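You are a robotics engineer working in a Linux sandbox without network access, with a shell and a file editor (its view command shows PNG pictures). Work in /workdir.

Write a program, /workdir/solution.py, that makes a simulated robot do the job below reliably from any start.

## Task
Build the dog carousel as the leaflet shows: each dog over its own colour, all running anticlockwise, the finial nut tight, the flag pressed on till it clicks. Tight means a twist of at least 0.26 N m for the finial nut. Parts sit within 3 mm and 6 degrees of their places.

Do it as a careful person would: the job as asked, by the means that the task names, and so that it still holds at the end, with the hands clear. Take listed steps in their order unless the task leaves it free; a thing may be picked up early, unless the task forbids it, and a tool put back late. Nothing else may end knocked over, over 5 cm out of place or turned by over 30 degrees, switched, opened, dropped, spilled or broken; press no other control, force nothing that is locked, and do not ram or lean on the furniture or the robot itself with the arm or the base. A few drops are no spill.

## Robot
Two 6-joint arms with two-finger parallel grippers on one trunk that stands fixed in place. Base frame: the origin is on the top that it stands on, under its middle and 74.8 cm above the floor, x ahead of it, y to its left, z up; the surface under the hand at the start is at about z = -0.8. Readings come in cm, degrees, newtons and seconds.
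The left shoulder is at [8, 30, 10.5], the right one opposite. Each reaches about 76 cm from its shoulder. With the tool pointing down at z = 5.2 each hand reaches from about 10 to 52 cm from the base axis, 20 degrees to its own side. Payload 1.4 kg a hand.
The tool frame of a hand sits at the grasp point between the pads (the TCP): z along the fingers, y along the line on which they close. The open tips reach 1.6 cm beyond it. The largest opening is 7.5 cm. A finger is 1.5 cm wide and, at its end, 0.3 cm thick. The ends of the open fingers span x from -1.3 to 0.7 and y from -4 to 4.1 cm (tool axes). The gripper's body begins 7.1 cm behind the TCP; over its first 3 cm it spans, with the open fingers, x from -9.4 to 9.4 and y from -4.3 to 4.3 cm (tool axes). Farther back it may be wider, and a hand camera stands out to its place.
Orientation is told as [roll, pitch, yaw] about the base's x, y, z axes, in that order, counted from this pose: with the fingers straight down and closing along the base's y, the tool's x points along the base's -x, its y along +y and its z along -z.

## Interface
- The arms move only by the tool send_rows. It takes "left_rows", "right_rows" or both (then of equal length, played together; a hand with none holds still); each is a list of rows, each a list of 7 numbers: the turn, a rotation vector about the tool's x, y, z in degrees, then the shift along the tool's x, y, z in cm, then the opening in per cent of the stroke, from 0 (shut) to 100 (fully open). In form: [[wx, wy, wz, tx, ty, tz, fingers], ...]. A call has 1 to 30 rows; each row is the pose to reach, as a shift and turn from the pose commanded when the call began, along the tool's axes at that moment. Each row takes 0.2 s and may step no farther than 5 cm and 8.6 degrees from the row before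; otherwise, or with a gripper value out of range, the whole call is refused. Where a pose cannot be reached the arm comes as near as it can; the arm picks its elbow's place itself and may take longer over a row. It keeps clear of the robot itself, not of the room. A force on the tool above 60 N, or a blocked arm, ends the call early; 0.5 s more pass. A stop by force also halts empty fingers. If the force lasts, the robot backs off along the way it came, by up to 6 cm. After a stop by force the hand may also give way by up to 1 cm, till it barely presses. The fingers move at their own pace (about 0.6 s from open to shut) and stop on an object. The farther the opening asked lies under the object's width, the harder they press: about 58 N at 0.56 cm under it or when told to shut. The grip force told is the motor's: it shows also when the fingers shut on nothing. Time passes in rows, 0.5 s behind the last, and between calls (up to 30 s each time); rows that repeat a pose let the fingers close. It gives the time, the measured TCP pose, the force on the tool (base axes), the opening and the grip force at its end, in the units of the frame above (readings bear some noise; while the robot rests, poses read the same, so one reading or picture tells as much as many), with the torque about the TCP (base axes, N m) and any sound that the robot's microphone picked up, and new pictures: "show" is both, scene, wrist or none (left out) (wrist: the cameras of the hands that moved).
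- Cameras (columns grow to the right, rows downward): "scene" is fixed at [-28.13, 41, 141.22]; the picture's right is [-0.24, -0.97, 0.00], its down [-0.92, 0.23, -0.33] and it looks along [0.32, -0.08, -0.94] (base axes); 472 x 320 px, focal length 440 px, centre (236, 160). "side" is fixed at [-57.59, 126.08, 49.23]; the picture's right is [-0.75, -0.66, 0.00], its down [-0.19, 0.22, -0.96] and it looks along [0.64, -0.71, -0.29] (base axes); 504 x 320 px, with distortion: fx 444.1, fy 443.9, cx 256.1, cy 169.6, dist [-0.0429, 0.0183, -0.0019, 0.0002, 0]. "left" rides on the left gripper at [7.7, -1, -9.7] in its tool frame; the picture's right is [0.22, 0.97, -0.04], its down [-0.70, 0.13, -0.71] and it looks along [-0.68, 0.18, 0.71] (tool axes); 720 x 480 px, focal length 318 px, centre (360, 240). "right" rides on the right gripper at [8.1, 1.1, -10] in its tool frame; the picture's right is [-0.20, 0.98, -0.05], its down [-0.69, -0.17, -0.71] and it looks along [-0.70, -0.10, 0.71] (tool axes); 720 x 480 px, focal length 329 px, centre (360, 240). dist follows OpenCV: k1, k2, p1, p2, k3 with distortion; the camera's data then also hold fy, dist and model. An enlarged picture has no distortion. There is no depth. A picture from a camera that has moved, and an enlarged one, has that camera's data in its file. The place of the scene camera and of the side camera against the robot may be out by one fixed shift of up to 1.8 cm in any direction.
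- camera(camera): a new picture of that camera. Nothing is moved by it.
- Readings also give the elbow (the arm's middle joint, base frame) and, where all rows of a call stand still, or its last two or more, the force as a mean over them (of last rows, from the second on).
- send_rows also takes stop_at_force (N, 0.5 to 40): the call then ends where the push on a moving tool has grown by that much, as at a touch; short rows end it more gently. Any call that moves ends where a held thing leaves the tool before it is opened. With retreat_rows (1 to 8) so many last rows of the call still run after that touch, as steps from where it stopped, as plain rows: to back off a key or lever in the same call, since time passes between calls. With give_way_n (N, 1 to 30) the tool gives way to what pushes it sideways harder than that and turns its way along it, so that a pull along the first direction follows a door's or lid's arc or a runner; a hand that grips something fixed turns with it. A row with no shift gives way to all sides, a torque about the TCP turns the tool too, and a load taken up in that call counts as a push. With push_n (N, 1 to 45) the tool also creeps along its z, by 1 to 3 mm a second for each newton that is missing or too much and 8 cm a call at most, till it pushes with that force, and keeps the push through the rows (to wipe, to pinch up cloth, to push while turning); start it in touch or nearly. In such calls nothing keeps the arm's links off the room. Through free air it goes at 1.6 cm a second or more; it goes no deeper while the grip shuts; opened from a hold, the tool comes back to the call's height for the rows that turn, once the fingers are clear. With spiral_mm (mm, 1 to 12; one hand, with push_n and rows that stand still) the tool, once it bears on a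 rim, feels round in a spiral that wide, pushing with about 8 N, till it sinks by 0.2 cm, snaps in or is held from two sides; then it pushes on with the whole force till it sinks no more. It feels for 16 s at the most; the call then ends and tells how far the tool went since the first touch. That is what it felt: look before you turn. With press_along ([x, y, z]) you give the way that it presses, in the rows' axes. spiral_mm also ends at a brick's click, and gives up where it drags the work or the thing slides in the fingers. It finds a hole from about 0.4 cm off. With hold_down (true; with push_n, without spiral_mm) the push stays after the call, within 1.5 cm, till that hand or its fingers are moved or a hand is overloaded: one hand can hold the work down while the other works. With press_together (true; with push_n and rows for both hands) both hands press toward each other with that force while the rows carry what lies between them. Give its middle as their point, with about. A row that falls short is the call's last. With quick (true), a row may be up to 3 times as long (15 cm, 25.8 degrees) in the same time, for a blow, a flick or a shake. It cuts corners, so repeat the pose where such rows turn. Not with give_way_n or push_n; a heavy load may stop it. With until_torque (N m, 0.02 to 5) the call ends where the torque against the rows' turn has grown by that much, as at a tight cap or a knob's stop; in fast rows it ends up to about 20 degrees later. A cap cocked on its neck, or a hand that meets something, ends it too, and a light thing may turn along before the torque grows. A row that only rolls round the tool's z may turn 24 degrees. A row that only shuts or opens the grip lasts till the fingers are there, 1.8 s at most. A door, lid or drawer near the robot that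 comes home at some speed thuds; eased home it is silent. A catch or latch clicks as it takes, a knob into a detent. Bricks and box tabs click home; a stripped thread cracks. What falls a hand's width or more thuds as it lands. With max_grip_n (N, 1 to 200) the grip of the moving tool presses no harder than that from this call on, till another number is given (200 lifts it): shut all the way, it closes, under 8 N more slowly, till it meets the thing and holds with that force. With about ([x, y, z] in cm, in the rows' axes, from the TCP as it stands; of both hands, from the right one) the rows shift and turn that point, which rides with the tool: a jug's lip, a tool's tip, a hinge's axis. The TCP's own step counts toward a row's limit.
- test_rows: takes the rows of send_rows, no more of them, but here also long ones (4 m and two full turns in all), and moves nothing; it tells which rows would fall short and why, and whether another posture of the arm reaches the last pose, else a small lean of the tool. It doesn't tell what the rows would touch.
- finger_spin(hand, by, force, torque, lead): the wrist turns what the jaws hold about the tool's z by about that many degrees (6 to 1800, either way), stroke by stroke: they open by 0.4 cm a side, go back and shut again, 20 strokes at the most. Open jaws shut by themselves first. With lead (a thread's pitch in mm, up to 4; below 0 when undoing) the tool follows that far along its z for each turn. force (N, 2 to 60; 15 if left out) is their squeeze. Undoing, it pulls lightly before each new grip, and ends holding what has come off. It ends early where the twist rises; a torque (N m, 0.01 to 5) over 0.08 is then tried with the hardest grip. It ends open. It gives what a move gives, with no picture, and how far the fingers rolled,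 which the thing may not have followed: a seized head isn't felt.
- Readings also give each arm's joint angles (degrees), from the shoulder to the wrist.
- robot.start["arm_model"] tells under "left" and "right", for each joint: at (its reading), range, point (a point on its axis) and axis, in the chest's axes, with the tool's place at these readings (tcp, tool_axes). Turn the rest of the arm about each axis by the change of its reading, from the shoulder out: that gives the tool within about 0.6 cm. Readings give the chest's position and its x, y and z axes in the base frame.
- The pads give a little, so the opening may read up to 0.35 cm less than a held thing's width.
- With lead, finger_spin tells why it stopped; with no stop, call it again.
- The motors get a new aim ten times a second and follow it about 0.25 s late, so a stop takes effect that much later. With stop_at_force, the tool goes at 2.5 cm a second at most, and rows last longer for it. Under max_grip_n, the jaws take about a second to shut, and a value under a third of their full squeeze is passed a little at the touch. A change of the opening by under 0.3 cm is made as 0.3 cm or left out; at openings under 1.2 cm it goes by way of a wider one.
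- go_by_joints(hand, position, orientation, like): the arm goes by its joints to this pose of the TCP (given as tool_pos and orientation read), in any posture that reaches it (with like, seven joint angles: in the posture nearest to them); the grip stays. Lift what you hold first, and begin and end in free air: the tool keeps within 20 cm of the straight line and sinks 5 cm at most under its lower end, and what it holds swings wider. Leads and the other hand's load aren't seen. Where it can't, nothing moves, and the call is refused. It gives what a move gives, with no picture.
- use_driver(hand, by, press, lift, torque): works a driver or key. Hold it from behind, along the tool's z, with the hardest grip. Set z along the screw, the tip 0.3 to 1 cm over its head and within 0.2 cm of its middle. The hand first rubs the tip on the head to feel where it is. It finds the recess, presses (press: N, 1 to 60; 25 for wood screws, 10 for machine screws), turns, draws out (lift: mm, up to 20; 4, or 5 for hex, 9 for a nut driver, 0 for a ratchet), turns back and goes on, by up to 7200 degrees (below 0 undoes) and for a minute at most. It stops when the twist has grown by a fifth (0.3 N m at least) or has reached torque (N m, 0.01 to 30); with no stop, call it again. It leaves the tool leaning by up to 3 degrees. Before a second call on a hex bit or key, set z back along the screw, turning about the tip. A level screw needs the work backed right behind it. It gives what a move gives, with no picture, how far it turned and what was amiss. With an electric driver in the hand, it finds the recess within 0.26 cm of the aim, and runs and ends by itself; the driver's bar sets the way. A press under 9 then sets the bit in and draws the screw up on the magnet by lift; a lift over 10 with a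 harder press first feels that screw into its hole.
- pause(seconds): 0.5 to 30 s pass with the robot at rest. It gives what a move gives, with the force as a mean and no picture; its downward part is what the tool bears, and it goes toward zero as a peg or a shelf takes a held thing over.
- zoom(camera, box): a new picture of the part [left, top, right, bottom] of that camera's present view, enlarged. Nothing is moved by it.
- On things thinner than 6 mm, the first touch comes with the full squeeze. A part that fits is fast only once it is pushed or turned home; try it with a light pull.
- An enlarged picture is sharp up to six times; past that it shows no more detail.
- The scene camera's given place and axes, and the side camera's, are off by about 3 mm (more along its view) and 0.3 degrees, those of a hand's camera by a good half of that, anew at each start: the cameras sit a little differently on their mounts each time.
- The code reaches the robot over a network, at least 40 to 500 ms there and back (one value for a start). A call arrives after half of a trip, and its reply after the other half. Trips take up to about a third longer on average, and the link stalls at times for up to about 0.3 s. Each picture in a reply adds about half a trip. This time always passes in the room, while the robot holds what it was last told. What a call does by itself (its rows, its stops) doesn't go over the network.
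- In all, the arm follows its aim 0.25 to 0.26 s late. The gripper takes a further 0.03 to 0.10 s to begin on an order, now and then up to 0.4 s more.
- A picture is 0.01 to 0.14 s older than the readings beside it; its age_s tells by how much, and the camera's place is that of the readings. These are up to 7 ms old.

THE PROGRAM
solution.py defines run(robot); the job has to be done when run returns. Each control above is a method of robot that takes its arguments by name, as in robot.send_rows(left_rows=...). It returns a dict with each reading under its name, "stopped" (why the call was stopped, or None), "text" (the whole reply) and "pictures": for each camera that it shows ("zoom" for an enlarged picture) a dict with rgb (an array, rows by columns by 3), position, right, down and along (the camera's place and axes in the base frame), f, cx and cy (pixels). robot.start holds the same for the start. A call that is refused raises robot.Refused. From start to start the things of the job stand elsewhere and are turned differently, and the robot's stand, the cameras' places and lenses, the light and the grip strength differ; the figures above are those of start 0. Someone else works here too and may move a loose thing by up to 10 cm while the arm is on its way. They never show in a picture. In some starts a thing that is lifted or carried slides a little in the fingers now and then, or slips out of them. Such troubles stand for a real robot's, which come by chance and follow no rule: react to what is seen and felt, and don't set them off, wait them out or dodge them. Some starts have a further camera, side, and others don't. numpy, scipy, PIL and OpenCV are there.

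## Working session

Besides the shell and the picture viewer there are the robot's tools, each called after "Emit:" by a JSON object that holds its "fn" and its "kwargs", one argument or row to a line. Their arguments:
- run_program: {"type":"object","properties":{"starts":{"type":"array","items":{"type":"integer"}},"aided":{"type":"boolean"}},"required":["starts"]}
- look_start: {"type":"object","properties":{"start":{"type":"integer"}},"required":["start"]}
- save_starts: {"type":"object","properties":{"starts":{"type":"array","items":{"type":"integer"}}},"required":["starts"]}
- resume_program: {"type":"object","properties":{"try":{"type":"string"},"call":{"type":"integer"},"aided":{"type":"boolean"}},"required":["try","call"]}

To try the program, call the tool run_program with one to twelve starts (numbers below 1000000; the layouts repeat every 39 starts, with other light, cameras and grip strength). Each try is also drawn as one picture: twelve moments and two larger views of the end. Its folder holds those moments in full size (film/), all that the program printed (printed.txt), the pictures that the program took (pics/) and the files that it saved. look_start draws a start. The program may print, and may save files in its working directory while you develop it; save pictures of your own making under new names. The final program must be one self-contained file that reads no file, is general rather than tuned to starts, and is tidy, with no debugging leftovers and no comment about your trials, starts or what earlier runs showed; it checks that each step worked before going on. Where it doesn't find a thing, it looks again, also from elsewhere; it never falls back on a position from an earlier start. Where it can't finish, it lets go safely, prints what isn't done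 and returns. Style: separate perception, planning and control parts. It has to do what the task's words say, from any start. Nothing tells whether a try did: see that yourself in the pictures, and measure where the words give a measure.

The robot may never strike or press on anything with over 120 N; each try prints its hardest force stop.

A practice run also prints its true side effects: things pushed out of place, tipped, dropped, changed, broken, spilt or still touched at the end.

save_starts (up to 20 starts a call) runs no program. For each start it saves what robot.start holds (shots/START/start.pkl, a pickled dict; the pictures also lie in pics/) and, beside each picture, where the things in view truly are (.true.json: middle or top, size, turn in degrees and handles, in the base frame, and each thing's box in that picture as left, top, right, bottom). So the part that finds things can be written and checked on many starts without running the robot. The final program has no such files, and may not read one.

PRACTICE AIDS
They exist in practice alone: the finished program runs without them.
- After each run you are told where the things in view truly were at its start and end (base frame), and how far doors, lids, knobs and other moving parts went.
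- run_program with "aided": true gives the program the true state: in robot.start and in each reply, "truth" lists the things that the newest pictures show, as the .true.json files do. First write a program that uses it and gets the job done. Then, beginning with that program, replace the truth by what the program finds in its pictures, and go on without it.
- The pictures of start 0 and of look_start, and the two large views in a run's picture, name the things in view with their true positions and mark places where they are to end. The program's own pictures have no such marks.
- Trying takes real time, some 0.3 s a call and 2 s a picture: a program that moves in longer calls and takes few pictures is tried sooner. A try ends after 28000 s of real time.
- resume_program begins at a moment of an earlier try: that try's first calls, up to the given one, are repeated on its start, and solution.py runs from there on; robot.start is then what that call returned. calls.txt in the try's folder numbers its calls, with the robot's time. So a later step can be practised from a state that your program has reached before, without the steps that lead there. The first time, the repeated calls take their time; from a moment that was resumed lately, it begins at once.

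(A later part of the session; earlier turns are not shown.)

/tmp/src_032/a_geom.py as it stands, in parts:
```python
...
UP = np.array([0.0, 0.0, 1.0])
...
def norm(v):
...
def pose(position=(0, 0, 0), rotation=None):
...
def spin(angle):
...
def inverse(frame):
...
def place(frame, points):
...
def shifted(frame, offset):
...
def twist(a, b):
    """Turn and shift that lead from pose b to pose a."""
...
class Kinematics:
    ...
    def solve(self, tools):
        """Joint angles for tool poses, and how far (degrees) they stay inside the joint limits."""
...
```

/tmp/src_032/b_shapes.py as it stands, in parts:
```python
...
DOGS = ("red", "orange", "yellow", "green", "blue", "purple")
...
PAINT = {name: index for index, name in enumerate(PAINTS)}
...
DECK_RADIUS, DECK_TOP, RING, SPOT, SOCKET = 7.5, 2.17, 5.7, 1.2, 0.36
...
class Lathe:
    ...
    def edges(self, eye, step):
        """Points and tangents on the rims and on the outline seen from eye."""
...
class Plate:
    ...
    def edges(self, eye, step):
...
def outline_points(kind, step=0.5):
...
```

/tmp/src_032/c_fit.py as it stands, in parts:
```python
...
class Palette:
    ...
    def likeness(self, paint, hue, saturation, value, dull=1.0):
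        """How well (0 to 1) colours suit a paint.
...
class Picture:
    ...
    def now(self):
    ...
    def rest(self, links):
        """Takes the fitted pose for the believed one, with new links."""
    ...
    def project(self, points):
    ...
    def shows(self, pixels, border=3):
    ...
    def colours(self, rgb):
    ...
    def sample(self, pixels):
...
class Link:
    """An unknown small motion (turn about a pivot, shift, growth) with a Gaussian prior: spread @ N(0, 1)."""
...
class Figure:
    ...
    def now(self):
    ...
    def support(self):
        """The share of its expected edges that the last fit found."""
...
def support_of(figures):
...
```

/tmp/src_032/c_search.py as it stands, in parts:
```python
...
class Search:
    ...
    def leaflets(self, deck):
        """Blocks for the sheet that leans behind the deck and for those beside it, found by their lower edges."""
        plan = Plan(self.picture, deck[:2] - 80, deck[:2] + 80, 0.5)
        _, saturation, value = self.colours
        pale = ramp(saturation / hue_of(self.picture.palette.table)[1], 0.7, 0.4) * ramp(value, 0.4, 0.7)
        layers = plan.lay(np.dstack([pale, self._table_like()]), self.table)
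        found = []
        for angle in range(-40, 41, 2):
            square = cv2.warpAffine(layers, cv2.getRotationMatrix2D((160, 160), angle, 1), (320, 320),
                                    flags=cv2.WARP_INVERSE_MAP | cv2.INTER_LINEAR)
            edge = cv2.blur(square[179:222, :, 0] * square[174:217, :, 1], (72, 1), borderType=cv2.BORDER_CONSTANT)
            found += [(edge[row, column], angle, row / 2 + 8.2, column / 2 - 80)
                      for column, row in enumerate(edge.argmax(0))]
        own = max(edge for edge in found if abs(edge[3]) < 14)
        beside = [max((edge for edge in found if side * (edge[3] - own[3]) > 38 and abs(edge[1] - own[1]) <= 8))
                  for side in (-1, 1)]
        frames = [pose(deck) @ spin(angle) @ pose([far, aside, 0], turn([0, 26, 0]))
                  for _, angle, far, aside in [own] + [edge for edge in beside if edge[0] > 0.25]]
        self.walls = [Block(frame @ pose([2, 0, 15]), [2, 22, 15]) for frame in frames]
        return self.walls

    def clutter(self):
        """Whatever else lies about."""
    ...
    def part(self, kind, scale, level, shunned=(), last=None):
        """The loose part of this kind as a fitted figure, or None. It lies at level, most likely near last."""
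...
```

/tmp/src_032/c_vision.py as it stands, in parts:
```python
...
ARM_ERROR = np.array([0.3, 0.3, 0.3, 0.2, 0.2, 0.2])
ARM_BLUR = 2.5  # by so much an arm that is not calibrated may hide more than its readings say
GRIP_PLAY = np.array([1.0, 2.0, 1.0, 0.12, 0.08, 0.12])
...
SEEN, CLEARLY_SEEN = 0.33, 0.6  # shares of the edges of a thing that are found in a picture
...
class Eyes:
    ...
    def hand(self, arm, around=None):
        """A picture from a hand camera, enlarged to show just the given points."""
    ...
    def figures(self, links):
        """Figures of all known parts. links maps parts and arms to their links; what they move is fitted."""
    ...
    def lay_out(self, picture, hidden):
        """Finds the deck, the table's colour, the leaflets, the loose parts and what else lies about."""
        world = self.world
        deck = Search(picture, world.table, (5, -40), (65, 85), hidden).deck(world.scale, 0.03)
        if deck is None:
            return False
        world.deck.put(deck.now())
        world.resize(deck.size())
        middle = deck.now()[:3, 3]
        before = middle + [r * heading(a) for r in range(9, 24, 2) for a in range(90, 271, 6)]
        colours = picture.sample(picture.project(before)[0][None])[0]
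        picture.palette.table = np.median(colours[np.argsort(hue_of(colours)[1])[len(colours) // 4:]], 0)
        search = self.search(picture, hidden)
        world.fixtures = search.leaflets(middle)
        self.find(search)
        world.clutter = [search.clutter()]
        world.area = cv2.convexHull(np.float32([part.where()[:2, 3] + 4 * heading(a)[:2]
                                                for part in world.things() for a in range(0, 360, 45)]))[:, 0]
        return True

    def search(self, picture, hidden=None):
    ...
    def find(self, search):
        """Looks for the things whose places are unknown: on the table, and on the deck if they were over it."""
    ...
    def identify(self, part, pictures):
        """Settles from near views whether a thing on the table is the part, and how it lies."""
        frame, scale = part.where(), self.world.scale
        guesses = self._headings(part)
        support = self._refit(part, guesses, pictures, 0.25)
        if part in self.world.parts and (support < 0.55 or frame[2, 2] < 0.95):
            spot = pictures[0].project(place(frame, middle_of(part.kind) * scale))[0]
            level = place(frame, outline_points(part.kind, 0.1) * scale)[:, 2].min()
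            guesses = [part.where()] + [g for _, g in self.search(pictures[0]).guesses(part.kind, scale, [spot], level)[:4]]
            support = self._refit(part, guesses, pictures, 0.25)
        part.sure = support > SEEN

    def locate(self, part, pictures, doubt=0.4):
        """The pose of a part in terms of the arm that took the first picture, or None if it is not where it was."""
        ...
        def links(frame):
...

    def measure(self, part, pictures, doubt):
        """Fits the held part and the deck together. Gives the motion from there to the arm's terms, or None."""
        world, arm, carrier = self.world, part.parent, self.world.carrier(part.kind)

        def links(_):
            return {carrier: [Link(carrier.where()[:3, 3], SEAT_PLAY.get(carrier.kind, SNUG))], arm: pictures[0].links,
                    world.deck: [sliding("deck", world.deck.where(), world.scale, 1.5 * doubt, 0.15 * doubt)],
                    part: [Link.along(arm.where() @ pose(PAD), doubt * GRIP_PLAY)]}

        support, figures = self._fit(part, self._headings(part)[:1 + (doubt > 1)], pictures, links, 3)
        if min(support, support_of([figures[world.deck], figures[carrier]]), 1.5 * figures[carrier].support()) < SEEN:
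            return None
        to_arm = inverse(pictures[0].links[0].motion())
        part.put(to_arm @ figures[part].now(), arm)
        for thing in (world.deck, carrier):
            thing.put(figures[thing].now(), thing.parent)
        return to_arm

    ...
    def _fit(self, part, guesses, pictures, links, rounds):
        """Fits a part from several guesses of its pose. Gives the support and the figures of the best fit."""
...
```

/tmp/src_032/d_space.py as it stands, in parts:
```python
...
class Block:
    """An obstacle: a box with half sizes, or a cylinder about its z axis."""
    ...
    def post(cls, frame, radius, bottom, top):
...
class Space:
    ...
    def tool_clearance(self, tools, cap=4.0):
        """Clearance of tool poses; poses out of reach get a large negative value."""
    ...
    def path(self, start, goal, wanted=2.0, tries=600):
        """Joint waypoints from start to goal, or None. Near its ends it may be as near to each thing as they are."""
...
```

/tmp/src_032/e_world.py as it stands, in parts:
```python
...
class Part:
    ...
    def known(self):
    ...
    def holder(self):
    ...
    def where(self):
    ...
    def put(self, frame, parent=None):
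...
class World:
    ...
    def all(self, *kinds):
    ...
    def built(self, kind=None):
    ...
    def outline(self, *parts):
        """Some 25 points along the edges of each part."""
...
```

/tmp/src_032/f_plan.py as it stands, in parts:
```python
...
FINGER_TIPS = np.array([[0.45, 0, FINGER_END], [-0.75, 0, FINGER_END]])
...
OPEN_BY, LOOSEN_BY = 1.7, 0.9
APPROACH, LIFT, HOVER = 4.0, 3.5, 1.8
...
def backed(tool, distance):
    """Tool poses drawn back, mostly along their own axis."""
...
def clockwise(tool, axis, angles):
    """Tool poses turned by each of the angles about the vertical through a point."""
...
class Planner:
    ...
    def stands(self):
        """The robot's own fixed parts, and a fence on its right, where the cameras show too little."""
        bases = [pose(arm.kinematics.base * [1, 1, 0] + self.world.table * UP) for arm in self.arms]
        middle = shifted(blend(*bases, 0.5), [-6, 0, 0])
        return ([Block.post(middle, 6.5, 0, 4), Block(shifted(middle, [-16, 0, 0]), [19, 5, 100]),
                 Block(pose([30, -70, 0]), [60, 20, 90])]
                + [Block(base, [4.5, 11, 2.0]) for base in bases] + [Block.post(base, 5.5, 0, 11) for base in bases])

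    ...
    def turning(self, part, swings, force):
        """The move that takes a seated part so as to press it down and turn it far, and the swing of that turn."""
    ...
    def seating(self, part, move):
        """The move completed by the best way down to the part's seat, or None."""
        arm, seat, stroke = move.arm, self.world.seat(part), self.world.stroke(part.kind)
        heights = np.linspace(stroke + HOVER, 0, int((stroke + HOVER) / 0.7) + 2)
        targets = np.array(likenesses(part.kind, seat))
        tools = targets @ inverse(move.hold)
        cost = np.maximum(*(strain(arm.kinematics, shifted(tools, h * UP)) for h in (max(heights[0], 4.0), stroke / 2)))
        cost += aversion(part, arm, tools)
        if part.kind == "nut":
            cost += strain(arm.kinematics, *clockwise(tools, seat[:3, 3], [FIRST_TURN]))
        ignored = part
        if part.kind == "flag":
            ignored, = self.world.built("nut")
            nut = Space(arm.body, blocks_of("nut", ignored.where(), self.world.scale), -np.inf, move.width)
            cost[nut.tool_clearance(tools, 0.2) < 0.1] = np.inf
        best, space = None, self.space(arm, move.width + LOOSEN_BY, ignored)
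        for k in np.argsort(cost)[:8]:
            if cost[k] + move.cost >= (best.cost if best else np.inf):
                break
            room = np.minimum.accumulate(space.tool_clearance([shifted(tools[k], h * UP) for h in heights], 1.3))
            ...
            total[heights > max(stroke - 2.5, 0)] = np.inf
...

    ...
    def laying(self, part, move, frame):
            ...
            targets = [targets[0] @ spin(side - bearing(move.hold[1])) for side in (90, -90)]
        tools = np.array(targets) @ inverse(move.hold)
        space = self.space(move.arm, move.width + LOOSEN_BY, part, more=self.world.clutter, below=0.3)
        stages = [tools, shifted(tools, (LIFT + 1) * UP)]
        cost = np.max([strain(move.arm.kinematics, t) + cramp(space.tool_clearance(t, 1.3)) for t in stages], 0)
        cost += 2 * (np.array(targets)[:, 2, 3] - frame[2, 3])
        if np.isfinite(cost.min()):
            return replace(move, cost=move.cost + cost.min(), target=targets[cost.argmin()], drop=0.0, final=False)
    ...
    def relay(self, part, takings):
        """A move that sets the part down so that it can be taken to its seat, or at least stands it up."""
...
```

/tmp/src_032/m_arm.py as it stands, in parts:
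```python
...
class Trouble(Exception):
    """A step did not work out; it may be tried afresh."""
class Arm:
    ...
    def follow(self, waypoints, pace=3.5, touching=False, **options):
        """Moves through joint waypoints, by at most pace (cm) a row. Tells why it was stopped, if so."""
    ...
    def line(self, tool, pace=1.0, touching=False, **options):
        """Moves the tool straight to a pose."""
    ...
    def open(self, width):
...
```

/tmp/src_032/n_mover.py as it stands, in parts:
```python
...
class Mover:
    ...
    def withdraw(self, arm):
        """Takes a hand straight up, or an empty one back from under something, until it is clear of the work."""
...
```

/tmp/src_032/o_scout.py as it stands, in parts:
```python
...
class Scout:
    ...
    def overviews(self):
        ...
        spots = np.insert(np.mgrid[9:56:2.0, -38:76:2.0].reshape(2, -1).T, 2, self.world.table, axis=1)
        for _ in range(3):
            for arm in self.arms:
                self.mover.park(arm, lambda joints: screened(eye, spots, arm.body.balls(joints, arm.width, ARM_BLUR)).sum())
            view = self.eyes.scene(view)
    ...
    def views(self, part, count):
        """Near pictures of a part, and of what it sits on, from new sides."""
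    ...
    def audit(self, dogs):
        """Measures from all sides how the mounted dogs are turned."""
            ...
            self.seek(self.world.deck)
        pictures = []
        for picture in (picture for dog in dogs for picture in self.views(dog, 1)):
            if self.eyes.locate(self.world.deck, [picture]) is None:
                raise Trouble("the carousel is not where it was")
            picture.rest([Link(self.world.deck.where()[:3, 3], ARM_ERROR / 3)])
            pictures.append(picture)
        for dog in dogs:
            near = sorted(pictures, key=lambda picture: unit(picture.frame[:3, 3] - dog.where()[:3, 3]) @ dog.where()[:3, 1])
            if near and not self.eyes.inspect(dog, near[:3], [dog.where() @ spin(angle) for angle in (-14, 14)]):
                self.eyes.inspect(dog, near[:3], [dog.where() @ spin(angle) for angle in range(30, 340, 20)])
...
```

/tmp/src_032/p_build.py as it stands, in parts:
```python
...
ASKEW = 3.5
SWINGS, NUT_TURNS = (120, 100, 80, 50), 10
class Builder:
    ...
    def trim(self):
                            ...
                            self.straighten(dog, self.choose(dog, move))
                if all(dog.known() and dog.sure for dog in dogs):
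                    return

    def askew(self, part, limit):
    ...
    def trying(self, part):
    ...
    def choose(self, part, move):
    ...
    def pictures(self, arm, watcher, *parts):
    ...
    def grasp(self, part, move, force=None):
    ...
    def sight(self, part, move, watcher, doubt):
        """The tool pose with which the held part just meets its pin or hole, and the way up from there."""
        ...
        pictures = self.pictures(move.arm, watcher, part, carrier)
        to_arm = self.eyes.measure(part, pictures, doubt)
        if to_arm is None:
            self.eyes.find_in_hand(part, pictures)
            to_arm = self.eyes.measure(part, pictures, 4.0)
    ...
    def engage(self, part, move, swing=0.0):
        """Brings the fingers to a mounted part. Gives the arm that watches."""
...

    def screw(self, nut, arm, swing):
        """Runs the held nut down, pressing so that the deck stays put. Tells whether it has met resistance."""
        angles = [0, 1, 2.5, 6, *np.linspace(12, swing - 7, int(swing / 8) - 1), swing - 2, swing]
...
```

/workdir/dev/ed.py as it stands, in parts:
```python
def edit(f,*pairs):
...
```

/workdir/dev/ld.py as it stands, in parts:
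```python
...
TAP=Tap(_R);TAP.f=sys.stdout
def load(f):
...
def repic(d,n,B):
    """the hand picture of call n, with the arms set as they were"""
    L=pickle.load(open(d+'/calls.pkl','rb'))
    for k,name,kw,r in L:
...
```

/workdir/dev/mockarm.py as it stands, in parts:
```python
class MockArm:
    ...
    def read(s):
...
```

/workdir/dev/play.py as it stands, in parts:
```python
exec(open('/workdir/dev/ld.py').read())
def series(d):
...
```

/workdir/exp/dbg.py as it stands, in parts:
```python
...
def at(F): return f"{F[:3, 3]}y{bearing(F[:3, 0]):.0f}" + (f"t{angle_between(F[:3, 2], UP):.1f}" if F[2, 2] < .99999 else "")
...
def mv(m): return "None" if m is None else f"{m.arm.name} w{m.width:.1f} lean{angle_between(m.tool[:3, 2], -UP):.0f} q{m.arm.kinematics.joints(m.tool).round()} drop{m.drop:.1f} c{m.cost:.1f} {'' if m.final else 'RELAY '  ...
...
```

```bash
cd /workdir && cat dev/ed.py && python3 - <<'E'
import sys; sys.path.insert(0,'dev')
from ed import *
edit('f_plan.py',
'''[Block(base, [4.5, 11, 2.0]) for base in bases] + [Block.post(base, 5.5, 0, 11) for base in bases])''',
'''[Block(base, [5.9, 11.6, 2.4]) for base in bases] + [Block.post(base, 6.0, 0, 11) for base in bases])''',
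'''            cost[nut.tool_clearance(tools, 0.2) < 0.1] = np.inf
''','''            cost[nut.tool_clearance(shifted(tools, 0.5 * bool(part.holder()) * UP), 0.2) < 0.1] = np.inf
''',
'''        tools = np.array(targets) @ inverse(move.hold)
        space = self.space(move.arm, move.width + LOOSEN_BY, part, more=self.world.clutter, below=0.3)
''','''        tips = place(inverse(move.hold), FINGER_TIPS)
        targets = np.array([shifted(t, max(self.world.table + 0.1 - place(t, tips)[:, 2].min(), 0) * UP) for t in targets])
        tools = targets @ inverse(move.hold)
        space = self.space(move.arm, move.width + LOOSEN_BY, part, more=self.world.clutter, below=0.3)
''',
'''        cost += 2 * (np.array(targets)[:, 2, 3] - frame[2, 3])
''','''        fall = targets[:, 2, 3] - frame[2, 3]
        cost += np.where(fall < (1.2 if part.holder() else 0.4), 2 * fall, np.inf)
''')
edit('c_search.py',
'''        """Blocks for the sheet that leans behind the deck and for those beside it, found by their lower edges."""
''','''        """Blocks for the sheets that lean in a row behind the work, and for where that row may go on unseen."""
''',
'''        return self.walls
''','''        row = [frames[0] @ pose([0, aside, 0]) for aside in range(-90, 91, 12) if abs(aside) > 25]
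        unseen = [frame for frame in row if not self.picture.shows(self.picture.project(frame[:3, 3] + [2, 0, 0])[0])]
        return self.walls, [Block(shifted(frame, [-7, 0, 0]) @ pose([4, 0, 15]), [4, 6, 15]) for frame in unseen]
''')
edit('c_vision.py',
'''        world.fixtures = search.leaflets(middle)
        self.find(search)
        world.clutter = [search.clutter()]
''','''        world.fixtures, unseen = search.leaflets(middle)
        self.find(search)
        world.clutter = [search.clutter(), *unseen]
''',
'''            level = place(frame, outline_points(part.kind, 0.1) * scale)[:, 2].min()
''','''            on_deck = self.world.outline(part)[:, 2].min() > self.world.table + DECK_TOP / 2
            level = self.world.table + on_deck * DECK_TOP * scale
''',
'''        if min(support, support_of([figures[world.deck], figures[carrier]]), 1.5 * figures[carrier].support()) < SEEN:
''','''        whole = support_of([figures[thing] for thing in [world.deck, *world.built()]])
        if min(support, whole, 1.5 * figures[carrier].support()) < SEEN:
''',
'''    def measure(self, part, pictures, doubt):
''','''    def orient(self, dogs, pictures):
        """Finds by the colours of the mounted dogs whether the deck has turned far."""
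        deck, angles, score = self.world.deck, np.arange(-180, 180, 3), 0.0
        for dog, picture in itertools.product(dogs, pictures):
            body = place(dog.frame, np.linspace([-1.5, 0, 1.5], [1.5, 0, 1.5], 9) * self.world.scale)
            pixels = picture.project(np.array([place(deck.where() @ spin(angle), body) for angle in angles]))[0]
            like = picture.palette.likeness(PAINT[dog.kind], *picture.colours(picture.sample(pixels)))
            score = score + (like * picture.shows(pixels)).mean(1) ** 2
        deck.put(deck.where() @ spin(angles[score.argmax()] * (abs(angles[score.argmax()]) > 6)))

    def register(self, pictures):
        """Finds from where pictures of the deck were taken. Tells whether all of them show it."""
        deck, frames = self.world.deck, []
        for picture in pictures:
            if self.locate(deck, [picture], 0.6) is None:
                return False
            frames.append(inverse(deck.where()) @ picture.now())
        for picture, frame in zip(pictures, frames):
            picture.frame, picture.links = deck.where() @ frame, [Link(deck.where()[:3, 3], ARM_ERROR / 3)]
        return True

    def measure(self, part, pictures, doubt):
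''')
edit('o_scout.py',
'''        pictures = []
        for picture in (picture for dog in dogs for picture in self.views(dog, 1)):
            if self.eyes.locate(self.world.deck, [picture]) is None:
                raise Trouble("the carousel is not where it was")
            picture.rest([Link(self.world.deck.where()[:3, 3], ARM_ERROR / 3)])
            pictures.append(picture)
''','''        pictures = [picture for dog in dogs for picture in self.views(dog, 1)]
        if not pictures:
            raise Trouble("the carousel cannot be looked at")
        self.eyes.orient(dogs, pictures)
        if not self.eyes.register(pictures):
            raise Trouble("the carousel is not where it was")
''','if near and not self.eyes.inspect','if not self.eyes.inspect')
edit('p_build.py',
'''        for _ in range(3):
            with self.trying(self.world.deck):
''','''        for rounds_left in range(4, -1, -1):
            with self.trying(self.world.deck):
''',
'''                if all(dog.known() and dog.sure for dog in dogs):
                    return
''','''                if rounds_left and self.world.built("nut") and any(self.askew(dog, ASKEW + 1) for dog in dogs):
                    self.swivel(*self.world.built("nut"))
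                elif all(dog.known() and dog.sure for dog in dogs):
                    return
''',
'''    def screw(self, nut, arm, swing):
''','''    def swivel(self, nut):
        """Turns the whole carousel by its tight nut, so that other dogs come within reach."""
        move, swing = self.planner.turning(nut, SWINGS, 1)
        self.engage(nut, self.choose(nut, move), swing)
        self.grasp(nut, move)
        arm, deck = move.arm, self.world.deck
        arm.follow(arm.kinematics.solve(clockwise(move.tool, nut.where()[:3, 3], np.linspace(0, swing, 15)))[0], 1.5)
        deck.put(deck.where() @ spin(twist(arm.where(), move.tool)[2]))
        arm.open(move.width + OPEN_BY)
        arm.line(backed(arm.where(), APPROACH))
        self.mover.withdraw(arm)

    def screw(self, nut, arm, swing):
''')
E
cat > /tmp/a5.py <<'E'
exec(open('/workdir/dev/ld.py').read())
B=load('runs/032_start17/k1452_flag.pk');P=B.planner;W=B.world;f=W.all('flag')[0]
m=replace(B.move,hold=f.frame,cost=0.);f.failures=[]
print(mv(P.seating(f,m)),mv(P.relay(f,[m])))
for d,k in(('runs/032_start12','k1597_trim.pk'),('runs/032_start16','k0899_trim.pk')):
    B=load(d+'/'+k);W=B.world;n=int(k[1:5]);dogs=[W.built(c)[0] for c in DOGS]
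    ns=[c[0] for c in pickle.load(open(d+'/calls.pkl','rb')) if c[1]=='zoom' and c[0]>n][:6]
    ps=[repic(d,n,B) for n in ns];it=iter(ps)
    B.scout.views=lambda *a:[next(it)]
    print(at(W.deck.where()));B.scout.audit(dogs);print(at(W.deck.where()))
    if W.built('nut'):
        for a in range(0,360,60):
            fl=W.built('flag')[0];fl.frame=fl.frame@spin(60)
            m,s=B.planner.turning(W.built('nut')[0],SWINGS,1);print(mv(m),s)
E
export OMP_NUM_THREADS=1; python3 /tmp/a5.py | sed -E 's/ +/ /g;s/\[ /[/g'
```

```text
def edit(f,*pairs):
    s=open(f).read()
    for a,b in zip(pairs[::2],pairs[1::2]):
        assert s.count(a)==1,(f,a,s.count(a))
        s=s.replace(a,b)
    open(f,'w').write(s)
def between(f,a,b,new):
    s=open(f).read();assert s.count(a)==1,(a,s.count(a));i=s.index(a);j=s.index(b,i+1) if b else len(s)
    open(f,'w').write(s[:i]+new+s[j:])
None None
[37.58 -1.24 0.4 ]y171
[0 3s c3] _refit deck 0.41 n1398 g1 p1 d[0. 0. 0.97 0.01 -0.03 0. ] hand[-0. 0.01 0.11]
[0 5s c5] _refit deck 0.53 n1100 g1 p1 d[0. 0. -1.85 -0.08 -0.27 0. ] hand[0.02 0.07 0.02]
[0 6s c6] _refit deck 0.39 n890 g1 p1 d[0. 0. 1.26 -0.03 0.13 0. ] hand[0.01 -0.03 0.02]
[0 6s c6] _refit deck 0.47 n314 g1 p1 d[0. 0. -0.88 -0.04 0.04 0. ] hand[0.01 -0.01 -0.11]
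[0 8s c8] _refit deck 0.43 n1272 g1 p1 d[0. 0. -0.75 0.09 -0.06 0. ] hand[-0.02 0.02 0.04]
[0 9s c9] _refit deck 0.43 n1194 g1 p1 d[0. 0. 1.26 0.05 0.11 0. ] hand[-0.01 -0.03 0.18]
[0 14s c14] inspect red 0.67 n193 g3 p3 d[2.16 -0.4 12.64 0.05 0.11 -0.02] seat[2.95 -0.03]
[0 21s c21] inspect orange 0.19 n211 g3 p3 d[0.55 0.39 -9.63 -0.14 0.14 -0.01] seat[-3.99 -0.02]
[0 53s c52] inspect orange 0.19 n211 g17 p3 d[0.55 0.39 -9.63 -0.14 0.14 -0.01] seat[-3.99 -0.02]
[0 59s c58] inspect yellow 0.01 n154 g3 p3 d[0.06 -0.42 1.15 -0.03 -0. 0.02] seat[0.14 0. ]
[0 84s c83] inspect yellow 0.01 n154 g17 p3 d[0.06 -0.42 1.15 -0.03 -0. 0.02] seat[0.14 0. ]
[0 90s c88] inspect green 0.00 n184 g3 p3 d[0.1 -0.34 2.68 -0.03 0. 0.01] seat[18.38 -0.01]
[0 113s c111] inspect green 0.00 n184 g17 p3 d[0.1 -0.34 2.68 -0.03 0. 0.01] seat[18.38 -0.01]
[0 118s c116] inspect blue 0.00 n91 g3 p3 d[0.36 0.6 -0.75 0.04 -0.02 -0.09] seat[-1.45 -0.13]
[0 141s c140] inspect blue 0.00 n91 g17 p3 d[0.36 0.6 -0.75 0.04 -0.02 -0.09] seat[-1.45 -0.13]
[0 147s c146] inspect purple 0.00 n158 g3 p3 d[-0.46 -0.06 -3.64 -0.01 0.06 0.01] seat[-3.77 -0.02]
[0 176s c174] inspect purple 0.00 n158 g17 p3 d[-0.46 -0.06 -3.64 -0.01 0.06 0.01] seat[-3.77 -0.02]
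[0 176s c175] audit red 3.0 orange 5.6 yellow -1.0 green 15.7 blue -0.7 purple -0.1
[37.59 -1.32 0.4 ]y171
right w2.6 lean28 q[45. 19. 69. 61. 95. 6.] drop0.0 c1.1 50
right w2.6 lean28 q[40. 24. 62. 70. 73. -40.] drop0.0 c0.8 50
left w2.6 lean28 q[46. 24. 63. 68. 100. 21.] drop0.0 c0.6 50
right w2.6 lean28 q[45. 19. 69. 61. 95. 6.] drop0.0 c0.9 50
right w2.6 lean34 q[38. 18. 72. 61. 68. -40.] drop0.0 c0.9 50
left w2.6 lean28 q[46. 24. 63. 68. 100. 21.] drop0.0 c0.7 50
[41.71 20.73 0.4 ]y174
[0 181s c180] _refit deck 0.71 n1241 g1 p1 d[0. 0. -0.98 0.17 -0.07 0. ] hand[-0.04 0.02 0.2 ]
[0 182s c180] _refit deck 0.72 n1113 g1 p1 d[0. 0. 0.42 -0.16 -0.12 0. ] hand[0.04 0.03 -0.04]
[0 183s c181] _refit deck 0.55 n907 g1 p1 d[0. 0. -0.13 0.08 0.11 0. ] hand[-0.02 -0.03 -0.01]
[0 184s c182] _refit deck 0.58 n1405 g1 p1 d[0. 0. 0.26 0.05 -0.09 0. ] hand[-0.01 0.02 0.12]
[0 185s c184] _refit deck 0.52 n1455 g1 p1 d[0. 0. -0.32 -0.11 -0.11 0. ] hand[0.03 0.03 0.19]
[0 186s c184] _refit deck 0.69 n1007 g1 p1 d[0. 0. -0. -0.01 0.16 0. ] hand[0. -0.04 0.05]
[0 190s c189] inspect red 0.86 n226 g3 p3 d[0. -0.04 -0.9 -0.01 0.01 -0.01] seat[-10.4 -0.01]
[0 195s c193] inspect orange 0.85 n207 g3 p3 d[-0.05 1.13 0.26 0.01 0.04 -0.03] seat[9.05 -0.04]
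[0 199s c197] inspect yellow 0.88 n180 g3 p3 d[-0.39 -0.44 -0.87 -0.04 -0.02 0.02] seat[-1.11 0.02]
[0 203s c201] inspect green 0.79 n48 g3 p3 d[-0.63 0.07 -1.3 -0.01 -0.11 0.02] seat[10.92 -0.01]
[0 207s c206] inspect blue 0.88 n161 g3 p3 d[-0.63 -0.51 -1.01 0.06 -0.07 0.01] seat[-0.61 -0.03]
[0 211s c210] inspect purple 0.81 n191 g3 p3 d[-0.04 -0.57 0.15 0. 0.01 0.01] seat[7.79 -0.02]
[0 212s c210] audit red -10.4 orange 9.1 yellow -1.1 green 10.9 blue -0.6 purple 7.8
[41.72 20.61 0.4 ]y173Traceback (most recent call last):
  File "<stdin>", line 3, in <module>
  File "/workdir/dev/ed.py", line 2, in edit
    s=open(f).read()
      ~~~~^^^
FileNotFoundError: [Errno 2] No such file or directory: 'f_plan.py'
```

```bash
cd /workdir && dev/lg runs/032_start13 . 170 | awk '($1>=231 && $1<=300) || ($1>=425 && $1<=540)' | grep -vE "ADVANCE|_refit"
```

```text
231 inspect column .87 n178 g1 p2 d[-.01 .08 -. .03 .01 .08] seat[135.05 .08]
231 plan pole [23.81 57.45 .9]y79 left w0.7 lean16 q[-57. 6. 100. 58. 89. 5.] drop0.0 c0.8 
235 inspect pole .84 n103 g1 p1 d[.19 -.01 . -.01 .01 .01] hand[.01 -.05 -.18]
238 inspect pole .87 n138 g1 p1 d[.14 -. -. -.01 .01 .02] hand[. -.03 -.16]
245 shut .59 25.9
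249 watcher (array([54., 57., 41., 3., 65., -88.]), array([12.65, -33.78, 15.77]))
251 measure pole .90 n273 g1 p2 d[.17 -.06 . .01 .1 .03] deck 546/607[-.08 -.04 -.02] hand[-.03 .1 .15]
259 measure pole .40 n226 g1 p2 d[-.09 .18 -.01 -.01 .01 -.02] deck 164/617[-1. -.04 .05] hand[-.05 .1 .12]
259 find_in_hand pole .83 n224 g1 p2 d[.15 -.11 -. -.01 .08 1.02] hand[-.01 .09 -.21]
259 measure pole .56 n217 g1 p2 d[-.18 .18 -.01 -. -. -.03] deck 551/618[.03 -.02 .02] hand[-.04 .06 .12]
259 !! TROUBLE the pole has shifted in the fingers
261 plan pole [40.28 52.78 4.25]y57t0.8 left w0.7 lean17 q[-57. 6. 100. 57. 90. 5.] drop0.0 c0.3 
264 watcher (array([54., 57., 42., 3., 65., -88.]), array([12.82, -33.95, 15.19]))
266 measure pole .51 n271 g1 p2 d[-.28 -.22 .01 .02 -.03 -.] deck 582/665[.34 -.14 .12] hand[-.07 -.07 -.02]
274 measure pole .51 n266 g1 p2 d[-.37 .06 -.01 -.01 -.06 .02] deck 583/675[.06 -.06 .04] hand[-.03 -.11 .22]
438 lower 14 calls, short 1.06 F[-.2 .8 1.9]
440 watcher (array([74., 44., 62., 34., 109., 28.]), array([-25.65, -36.11, 6.26]))
442 measure pole .52 n138 g1 p2 d[.82 1.37 .01 -.17 .11 .] deck 454/525[.1 .01 -.05] hand[-.15 .09 .05]
450 measure pole .51 n138 g1 p2 d[.12 .19 -. -.01 .01 -.] deck 446/522[-.15 .04 -.04] hand[-.2 .16 .02]
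467 lower 11 calls, short 1.01 F[-3.3 -2.9 -1.9]
470 measure pole .52 n144 g1 p2 d[.16 .37 . -.05 .02 -.02] deck 450/524[-.17 .03 -.04] hand[-.19 .19 .04]
489 lower 16 calls, short .99 F[-1.1 -2.2 -.2]
492 measure pole .50 n145 g1 p2 d[.38 .59 . -.08 .06 -.01] deck 447/521[.03 .01 -.01] hand[-.17 .15 .04]
513 lower 15 calls, short 1.01 F[-2.4 .8 .3]
514 !! TROUBLE the pole does not go into its place
516 plan pole [41.67 52.83 5.19]y-18t2.7 left w0.7 lean17 q[-57. 6. 100. 57. 90. 5.] drop0.0 c2.0 
518 watcher (array([65., 11., 113., -1., 93., -105.]), array([-3.7 , -50.51, 16.58]))
520 measure pole .55 n267 g1 p2 d[.35 -.27 .05 -.07 .08 .02] deck 586/665[-.13 .1 .01] hand[-.11 .15 .08]
528 measure pole .52 n270 g1 p2 d[. .05 -. -.01 . .01] deck 582/668[.16 -.04 .06] hand[.01 .01 .17]
```

```bash
cd /workdir && sed -i 's/^def edit(f,\*pairs):/def P(f): return f if "\/" in f else "\/workdir\/src\/"+f\ndef edit(f,*pairs):\n    f=P(f)/; s/^def between(f,a,b,new):/def between(f,a,b,new):\n    f=P(f)/' dev/ed.py && python3 - <<'E'
import sys; sys.path.insert(0,'dev')
from ed import *
edit('f_plan.py',
'''[Block(base, [4.5, 11, 2.0]) for base in bases] + [Block.post(base, 5.5, 0, 11) for base in bases])''',
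'''[Block(base, [5.9, 11.6, 2.4]) for base in bases] + [Block.post(base, 6.0, 0, 11) for base in bases])''',
'''            cost[nut.tool_clearance(tools, 0.2) < 0.1] = np.inf
''','''            cost[nut.tool_clearance(shifted(tools, 0.5 * bool(part.holder()) * UP), 0.2) < 0.1] = np.inf
''',
'''        tools = np.array(targets) @ inverse(move.hold)
        space = self.space(move.arm, move.width + LOOSEN_BY, part, more=self.world.clutter, below=0.3)
''','''        tips = place(inverse(move.hold), FINGER_TIPS)
        targets = np.array([shifted(t, max(self.world.table + 0.1 - place(t, tips)[:, 2].min(), 0) * UP) for t in targets])
        tools = targets @ inverse(move.hold)
        space = self.space(move.arm, move.width + LOOSEN_BY, part, more=self.world.clutter, below=0.3)
''',
'''        cost += 2 * (np.array(targets)[:, 2, 3] - frame[2, 3])
''','''        fall = targets[:, 2, 3] - frame[2, 3]
        cost += np.where(fall < (1.2 if part.holder() else 0.4), 2 * fall, np.inf)
''')
edit('c_search.py',
'''        """Blocks for the sheet that leans behind the deck and for those beside it, found by their lower edges."""
''','''        """Blocks for the sheets that lean in a row behind the work, and for where that row may go on unseen."""
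''',
'''        return self.walls
''','''        row = [frames[0] @ pose([0, aside, 0]) for aside in range(-90, 91, 12) if abs(aside) > 25]
        unseen = [frame for frame in row if not self.picture.shows(self.picture.project(frame[:3, 3] + [2, 0, 0])[0])]
        return self.walls, [Block(shifted(frame, [-7, 0, 0]) @ pose([4, 0, 15]), [4, 6, 15]) for frame in unseen]
''')
edit('c_vision.py',
'''        world.fixtures = search.leaflets(middle)
        self.find(search)
        world.clutter = [search.clutter()]
''','''        world.fixtures, unseen = search.leaflets(middle)
        self.find(search)
        world.clutter = [search.clutter(), *unseen]
''',
'''            level = place(frame, outline_points(part.kind, 0.1) * scale)[:, 2].min()
''','''            on_deck = self.world.outline(part)[:, 2].min() > self.world.table + DECK_TOP / 2
            level = self.world.table + on_deck * DECK_TOP * scale
''',
'''        if min(support, support_of([figures[world.deck], figures[carrier]]), 1.5 * figures[carrier].support()) < SEEN:
''','''        whole = support_of([figures[thing] for thing in [world.deck, *world.built()]])
        if min(support, whole, 1.5 * figures[carrier].support()) < SEEN:
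''',
'''    def measure(self, part, pictures, doubt):
''','''    def orient(self, dogs, pictures):
        """Finds by the colours of the mounted dogs whether the deck has turned far."""
        deck, angles, score = self.world.deck, np.arange(-180, 180, 3), 0.0
        for dog, picture in itertools.product(dogs, pictures):
            body = place(dog.frame, np.linspace([-1.5, 0, 1.5], [1.5, 0, 1.5], 9) * self.world.scale)
            pixels = picture.project(np.array([place(deck.where() @ spin(angle), body) for angle in angles]))[0]
            like = picture.palette.likeness(PAINT[dog.kind], *picture.colours(picture.sample(pixels)))
            score = score + (like * picture.shows(pixels)).mean(1) ** 2
        deck.put(deck.where() @ spin(angles[score.argmax()] * (abs(angles[score.argmax()]) > 6)))

    def register(self, picture, spread):
        """Corrects a picture's camera pose by the deck, leaving it this spread. Tells whether it shows the deck."""
        deck, pivot = self.world.deck, picture.links[0].pivot
        picture.links = [Link(deck.where()[:3, 3], VIEW_ERROR)]
        shown = self._fit(deck, [deck.where()], [picture], lambda _: {deck: []}, 5)[0] > SEEN
        picture.frame, picture.links = picture.now() if shown else picture.frame, [Link(pivot, spread)]
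        return shown

    def measure(self, part, pictures, doubt):
''',
'''ARM_BLUR = 2.5''','''VIEW_ERROR = np.array([0.4, 0.4, 1.0, 0.5, 0.5, 0.5])
ARM_BLUR = 2.5''')
edit('o_scout.py',
'''        pictures = []
        for picture in (picture for dog in dogs for picture in self.views(dog, 1)):
            if self.eyes.locate(self.world.deck, [picture]) is None:
                raise Trouble("the carousel is not where it was")
            picture.rest([Link(self.world.deck.where()[:3, 3], ARM_ERROR / 3)])
            pictures.append(picture)
''','''        pictures = [picture for dog in dogs for picture in self.views(dog, 1)]
        if not pictures:
            raise Trouble("the carousel cannot be looked at")
        self.eyes.orient(dogs, pictures)
        if self.eyes.locate(self.world.deck, pictures[-2:], 0.6) is None:
            raise Trouble("the carousel is not where it was")
        pictures = [picture for picture in pictures if self.eyes.register(picture, ARM_ERROR / 3)]
''')
edit('p_build.py',
'''        for _ in range(3):
            with self.trying(self.world.deck):
''','''        for rounds_left in range(4, -1, -1):
            with self.trying(self.world.deck):
''',
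'''                if all(dog.known() and dog.sure for dog in dogs):
                    return
''','''                if rounds_left and self.world.built("nut") and any(self.askew(dog, ASKEW + 1) for dog in dogs):
                    self.swivel(*self.world.built("nut"))
                elif all(dog.known() and dog.sure for dog in dogs):
                    return
''',
'''        to_arm = self.eyes.measure(part, pictures, doubt)
        if to_arm is None:
            self.eyes.find_in_hand''','''        for picture in pictures[1:]:
            self.eyes.register(picture, ARM_ERROR)
        to_arm = self.eyes.measure(part, pictures, doubt)
        if to_arm is None:
            self.eyes.find_in_hand''',
'''    def screw(self, nut, arm, swing):
''','''    def swivel(self, nut):
        """Turns the whole carousel by its tight nut, so that other dogs come within reach."""
        move, swing = self.planner.turning(nut, SWINGS, 1)
        self.engage(nut, self.choose(nut, move), swing)
        self.grasp(nut, move)
        arm, deck = move.arm, self.world.deck
        arm.follow(arm.kinematics.solve(clockwise(move.tool, nut.where()[:3, 3], np.linspace(0, swing, 15)))[0], 1.5)
        deck.put(deck.where() @ spin(twist(arm.where(), move.tool)[2]))
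        arm.open(move.width + OPEN_BY)
        arm.line(backed(arm.where(), APPROACH))
        self.mover.withdraw(arm)

    def screw(self, nut, arm, swing):
''')
E
cat /tmp/t5.py; sed -i "s/,('runs\/032_start16','k0899_trim.pk'))/,)/" /tmp/a5.py; export OMP_NUM_THREADS=1; timeout 200 python3 /tmp/a5.py | sed -E 's/ +/ /g;s/\[ /[/g'
```

```text
exec(open('/workdir/dev/ld.py').read())
d='runs/031_start7'
L=pickle.load(open(d+'/calls.pkl','rb'));P=[c[0] for c in L if c[1] in('camera','zoom')];F=sorted(glob.glob(d+'/pics/*.png'),key=lambda f:int(f.split('/')[-1].split('_')[0]))
def data(n):
    f=F[P.index(n)-len(P)];x=json.load(open(f[:-4]+'.json'));x['rgb']=cv2.imread(f)[...,::-1];return x
for n in (893,903,915,926,934,946):
    B,a,k=load(f'{d}/s{n:04d}_sight.pk');part,move,watcher=a[:3]
    class R:
        def camera(s,camera):return {'pictures':{camera:data(n+1)}}
        def zoom(s,camera,box):return {'pictures':{'zoom':data(n+2)}}
    B.eyes.robot=R();ps=B.pictures(move.arm,watcher,part,B.world.carrier(part.kind))
    B.eyes.find_in_hand(part,ps);B.eyes.measure(part,ps,4.)
None left w1.5 lean28 q[4. 18. 109. 24. 72. -36.] drop0.0 c2.5 RELAY [21.57 5.05 1.51]y-165t90.0
[37.58 -1.24 0.4 ]y171
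[0 6s c6] _refit deck 0.58 n2430 g1 p2 d[0. 0. 3.73 -0.01 -0.15 0. ] hand[0.04 0.06 0.03]
[0 7s c7] register deck 0.51 n1375 g1 p1 d[0. 0. 0. 0. 0. 0.] hand[-0.03 -0.1 0.12]
[0 8s c8] register deck 0.59 n1053 g1 p1 d[0. 0. 0. 0. 0. 0.] hand[0.2 0.14 -0.01]
[0 9s c9] register deck 0.56 n834 g1 p1 d[0. 0. 0. 0. 0. 0.] hand[0.13 -0.02 0. ]
[0 9s c9] register deck 0.59 n329 g1 p1 d[0. 0. 0. 0. 0. 0.] hand[0.04 0.03 -0.01]
[0 10s c10] register deck 0.57 n1323 g1 p1 d[0. 0. 0. 0. 0. 0.] hand[0.11 0.25 0.09]
[0 11s c11] register deck 0.60 n1108 g1 p1 d[0. 0. 0. 0. 0. 0.] hand[-0.09 0. 0.18]
[0 15s c15] inspect red 0.81 n172 g3 p3 d[0.47 -2.08 -1.55 -0.03 -0.05 -0.01] seat[-11.24 -0.03]
[0 20s c20] inspect orange 0.89 n163 g3 p3 d[1.51 -0.24 0.41 0.03 0.01 -0. ] seat[6.05 -0.02]
[0 25s c25] inspect yellow 0.89 n226 g3 p3 d[2.29 2.06 -1.22 -0.02 -0.02 0.01] seat[-2.21 -0. ]
[0 29s c29] inspect green 0.67 n149 g3 p3 d[-0.46 0.78 -1.3 -0.01 0.07 -0.05] seat[14.41 -0.07]
[0 33s c33] inspect blue 0.79 n96 g3 p3 d[0.16 0.48 -0.21 -0.02 -0.01 0.03] seat[-0.91 -0.01]
[0 37s c37] inspect purple 0.64 n99 g3 p3 d[-0.41 -1.1 -0.17 -0.06 -0.02 0.03] seat[-0.32 0. ]
[0 37s c37] audit red -11.2 orange 6.1 yellow -2.2 green 14.4 blue -0.9 purple -0.3
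[37.56 -1.38 0.4 ]y109
left w2.6 lean28 q[46. 23. 63. 67. 99. 19.] drop0.0 c0.7 50
right w2.6 lean34 q[46. 12. 80. 51. 97. 8.] drop0.0 c1.3 50
right w2.6 lean28 q[40. 23. 64. 69. 73. -38.] drop0.0 c0.6 50
left w2.6 lean28 q[46. 23. 63. 67. 99. 19.] drop0.0 c0.5 50
right w2.6 lean28 q[45. 19. 70. 61. 96. 8.] drop0.0 c1.1 50
right w2.6 lean28 q[40. 23. 64. 69. 73. -38.] drop0.0 c0.7 50
```

```bash
cd /workdir && cat > dev/resight.py <<'E'
exec(open('/workdir/dev/ld.py').read())
import functools,random,io
@functools.cache
def idx(d):
    L=pickle.load(open(d+'/calls.pkl','rb'));return [c[0] for c in L if c[1] in('camera','zoom')],sorted(glob.glob(d+'/pics/*.png'),key=lambda f:int(f.split('/')[-1].split('_')[0]))
def data(d,n):
    P,F=idx(d);f=F[P.index(n)-len(P)];x=json.load(open(f[:-4]+'.json'));x['rgb']=cv2.imread(f)[...,::-1];return x
def resight(f,reg=True):
    d,n=os.path.dirname(f),int(os.path.basename(f)[1:5]);B,a,k=load(f)
    class R:
        def camera(s,camera):return {'pictures':{camera:data(d,n+1)}}
        def zoom(s,camera,box):return {'pictures':{'zoom':data(d,n+2)}}
    B.eyes.robot=R();B.scout.undisturbed=lambda:True
    if not reg:B.eyes.register=lambda *a:True
    TAP.f=io.StringIO()
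    try:r=Builder.sight(B,*a)[0]@a[0].frame;r=(r,r@inverse(a[0].frame))
    except Trouble as t:r=None
    return r,TAP.f.getvalue(),a[0].kind
dump=lambda *a:None
E
cat > /tmp/a6.py <<'E'
exec(open('/workdir/dev/resight.py').read())
for f in('runs/032_start13/s0249_sight.pk','runs/032_start13/s0257_sight.pk','runs/032_start17/s1442_sight.pk'):print(resight(f)[1])
fs=sorted(glob.glob('runs/032_*/s*_sight.pk'));random.seed(1);fl=[]
t=time.time()
for f in random.sample(fs,70):
    a,la,kind=resight(f);b,lb,_=resight(f,False)
    g=lambda l:re.findall(r'measure \w+ (\S+) .* deck (\S+)\[',l)[:1]
    d=None if a is None or b is None else place(a[1],inverse(b[1])@b[0]@[0,0,0,1] if 0 else (inverse(b[1])@b[0])[:3,3])-b[0][:3,3]
    if d is None or norm(d)>.06:print(f[9:-9],kind,d,g(la),g(lb),re.findall(r'register deck (\S+ \S+).*hand(.*)',la))
    fl.append(norm(d) if d is not None else 9)
    if time.time()-t>500:break
print(len(fl),np.percentile(fl,[50,80,95]))
E
export OMP_NUM_THREADS=1; python3 /tmp/a6.py | sed -E 's/ +/ /g;s/\[ /[/g'
```

```text
[0 1s c1] register deck 0.90 n848 g1 p1 d[0. 0. 0. 0. 0. 0.] hand[0.02 -0.36 -0.53]
[0 1s c1] measure pole 0.90 n273 g1 p2 d[0.17 -0.04 0.01 0.01 0.1 0.03] deck 545/606[-0.01 -0.01 -0.04] hand[0.01 0.08 0.15]

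[0 2s c2] register deck 0.90 n844 g1 p1 d[0. 0. 0. 0. 0. 0.] hand[-0.02 -0.37 -0.53]
[0 3s c2] measure pole 0.84 n220 g1 p2 d[-0.04 0.08 -0. -0.01 -0. -0.01] deck 548/614[0.02 0. -0.01] hand[-0.01 0.03 0.12]

[0 3s c3] register deck 0.44 n154 g1 p1 d[0. 0. 0. 0. 0. 0.] hand[0.43 -1.05 0.36]
[0 4s c4] measure flag 0.55 n118 g1 p2 d[-0.21 0.77 1.11 -0.21 -0.08 0.11] deck 0/0[-0.1 -0.01 -0.18] pole 55/131 hand[0.03 0.07 0.13]

start13/s1519 roof [0.13 -0.01 0.08] [('0.77', '238/302')] [('0.79', '235/302')] [('0.60 n1176', '[0.31 -0.13 -0.09]')]
start17/s1008 ceiling [-0.12 -0.09 0.31] [('0.55', '278/311')] [('0.93', '263/309')] [('0.68 n1410', '[0.01 -0.26 -0. ]')]
start21/s1111 roof [0.03 0.15 0. ] [('0.63', '249/299')] [('0.65', '249/299')] [('0.65 n1212', '[-0.11 0.27 0.11]')]
start0/s0110 foot [0. -0.03 -0.08] [('0.88', '698/777')] [('0.83', '701/778')] [('0.90 n610', '[0.01 -0.19 0.14]')]
start13/s1135 orange [0.14 -0. -0.18] [('0.68', '395/421')] [('0.31', '394/420')] [('0.77 n1716', '[0.19 -0.37 -0.3 ]')]
start13/s1139 orange None [('0.27', '433/461')] [('0.26', '433/461')] [('0.69 n1737', '[0.13 -0.21 -0.3 ]')]
start17/s0826 purple [0.2 0.05 -0.19] [('0.85', '237/268')] [('0.51', '238/268')] [('0.57 n1094', '[0.38 -0.13 -0.1 ]')]
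70 [0. 0.01 0.19]
```

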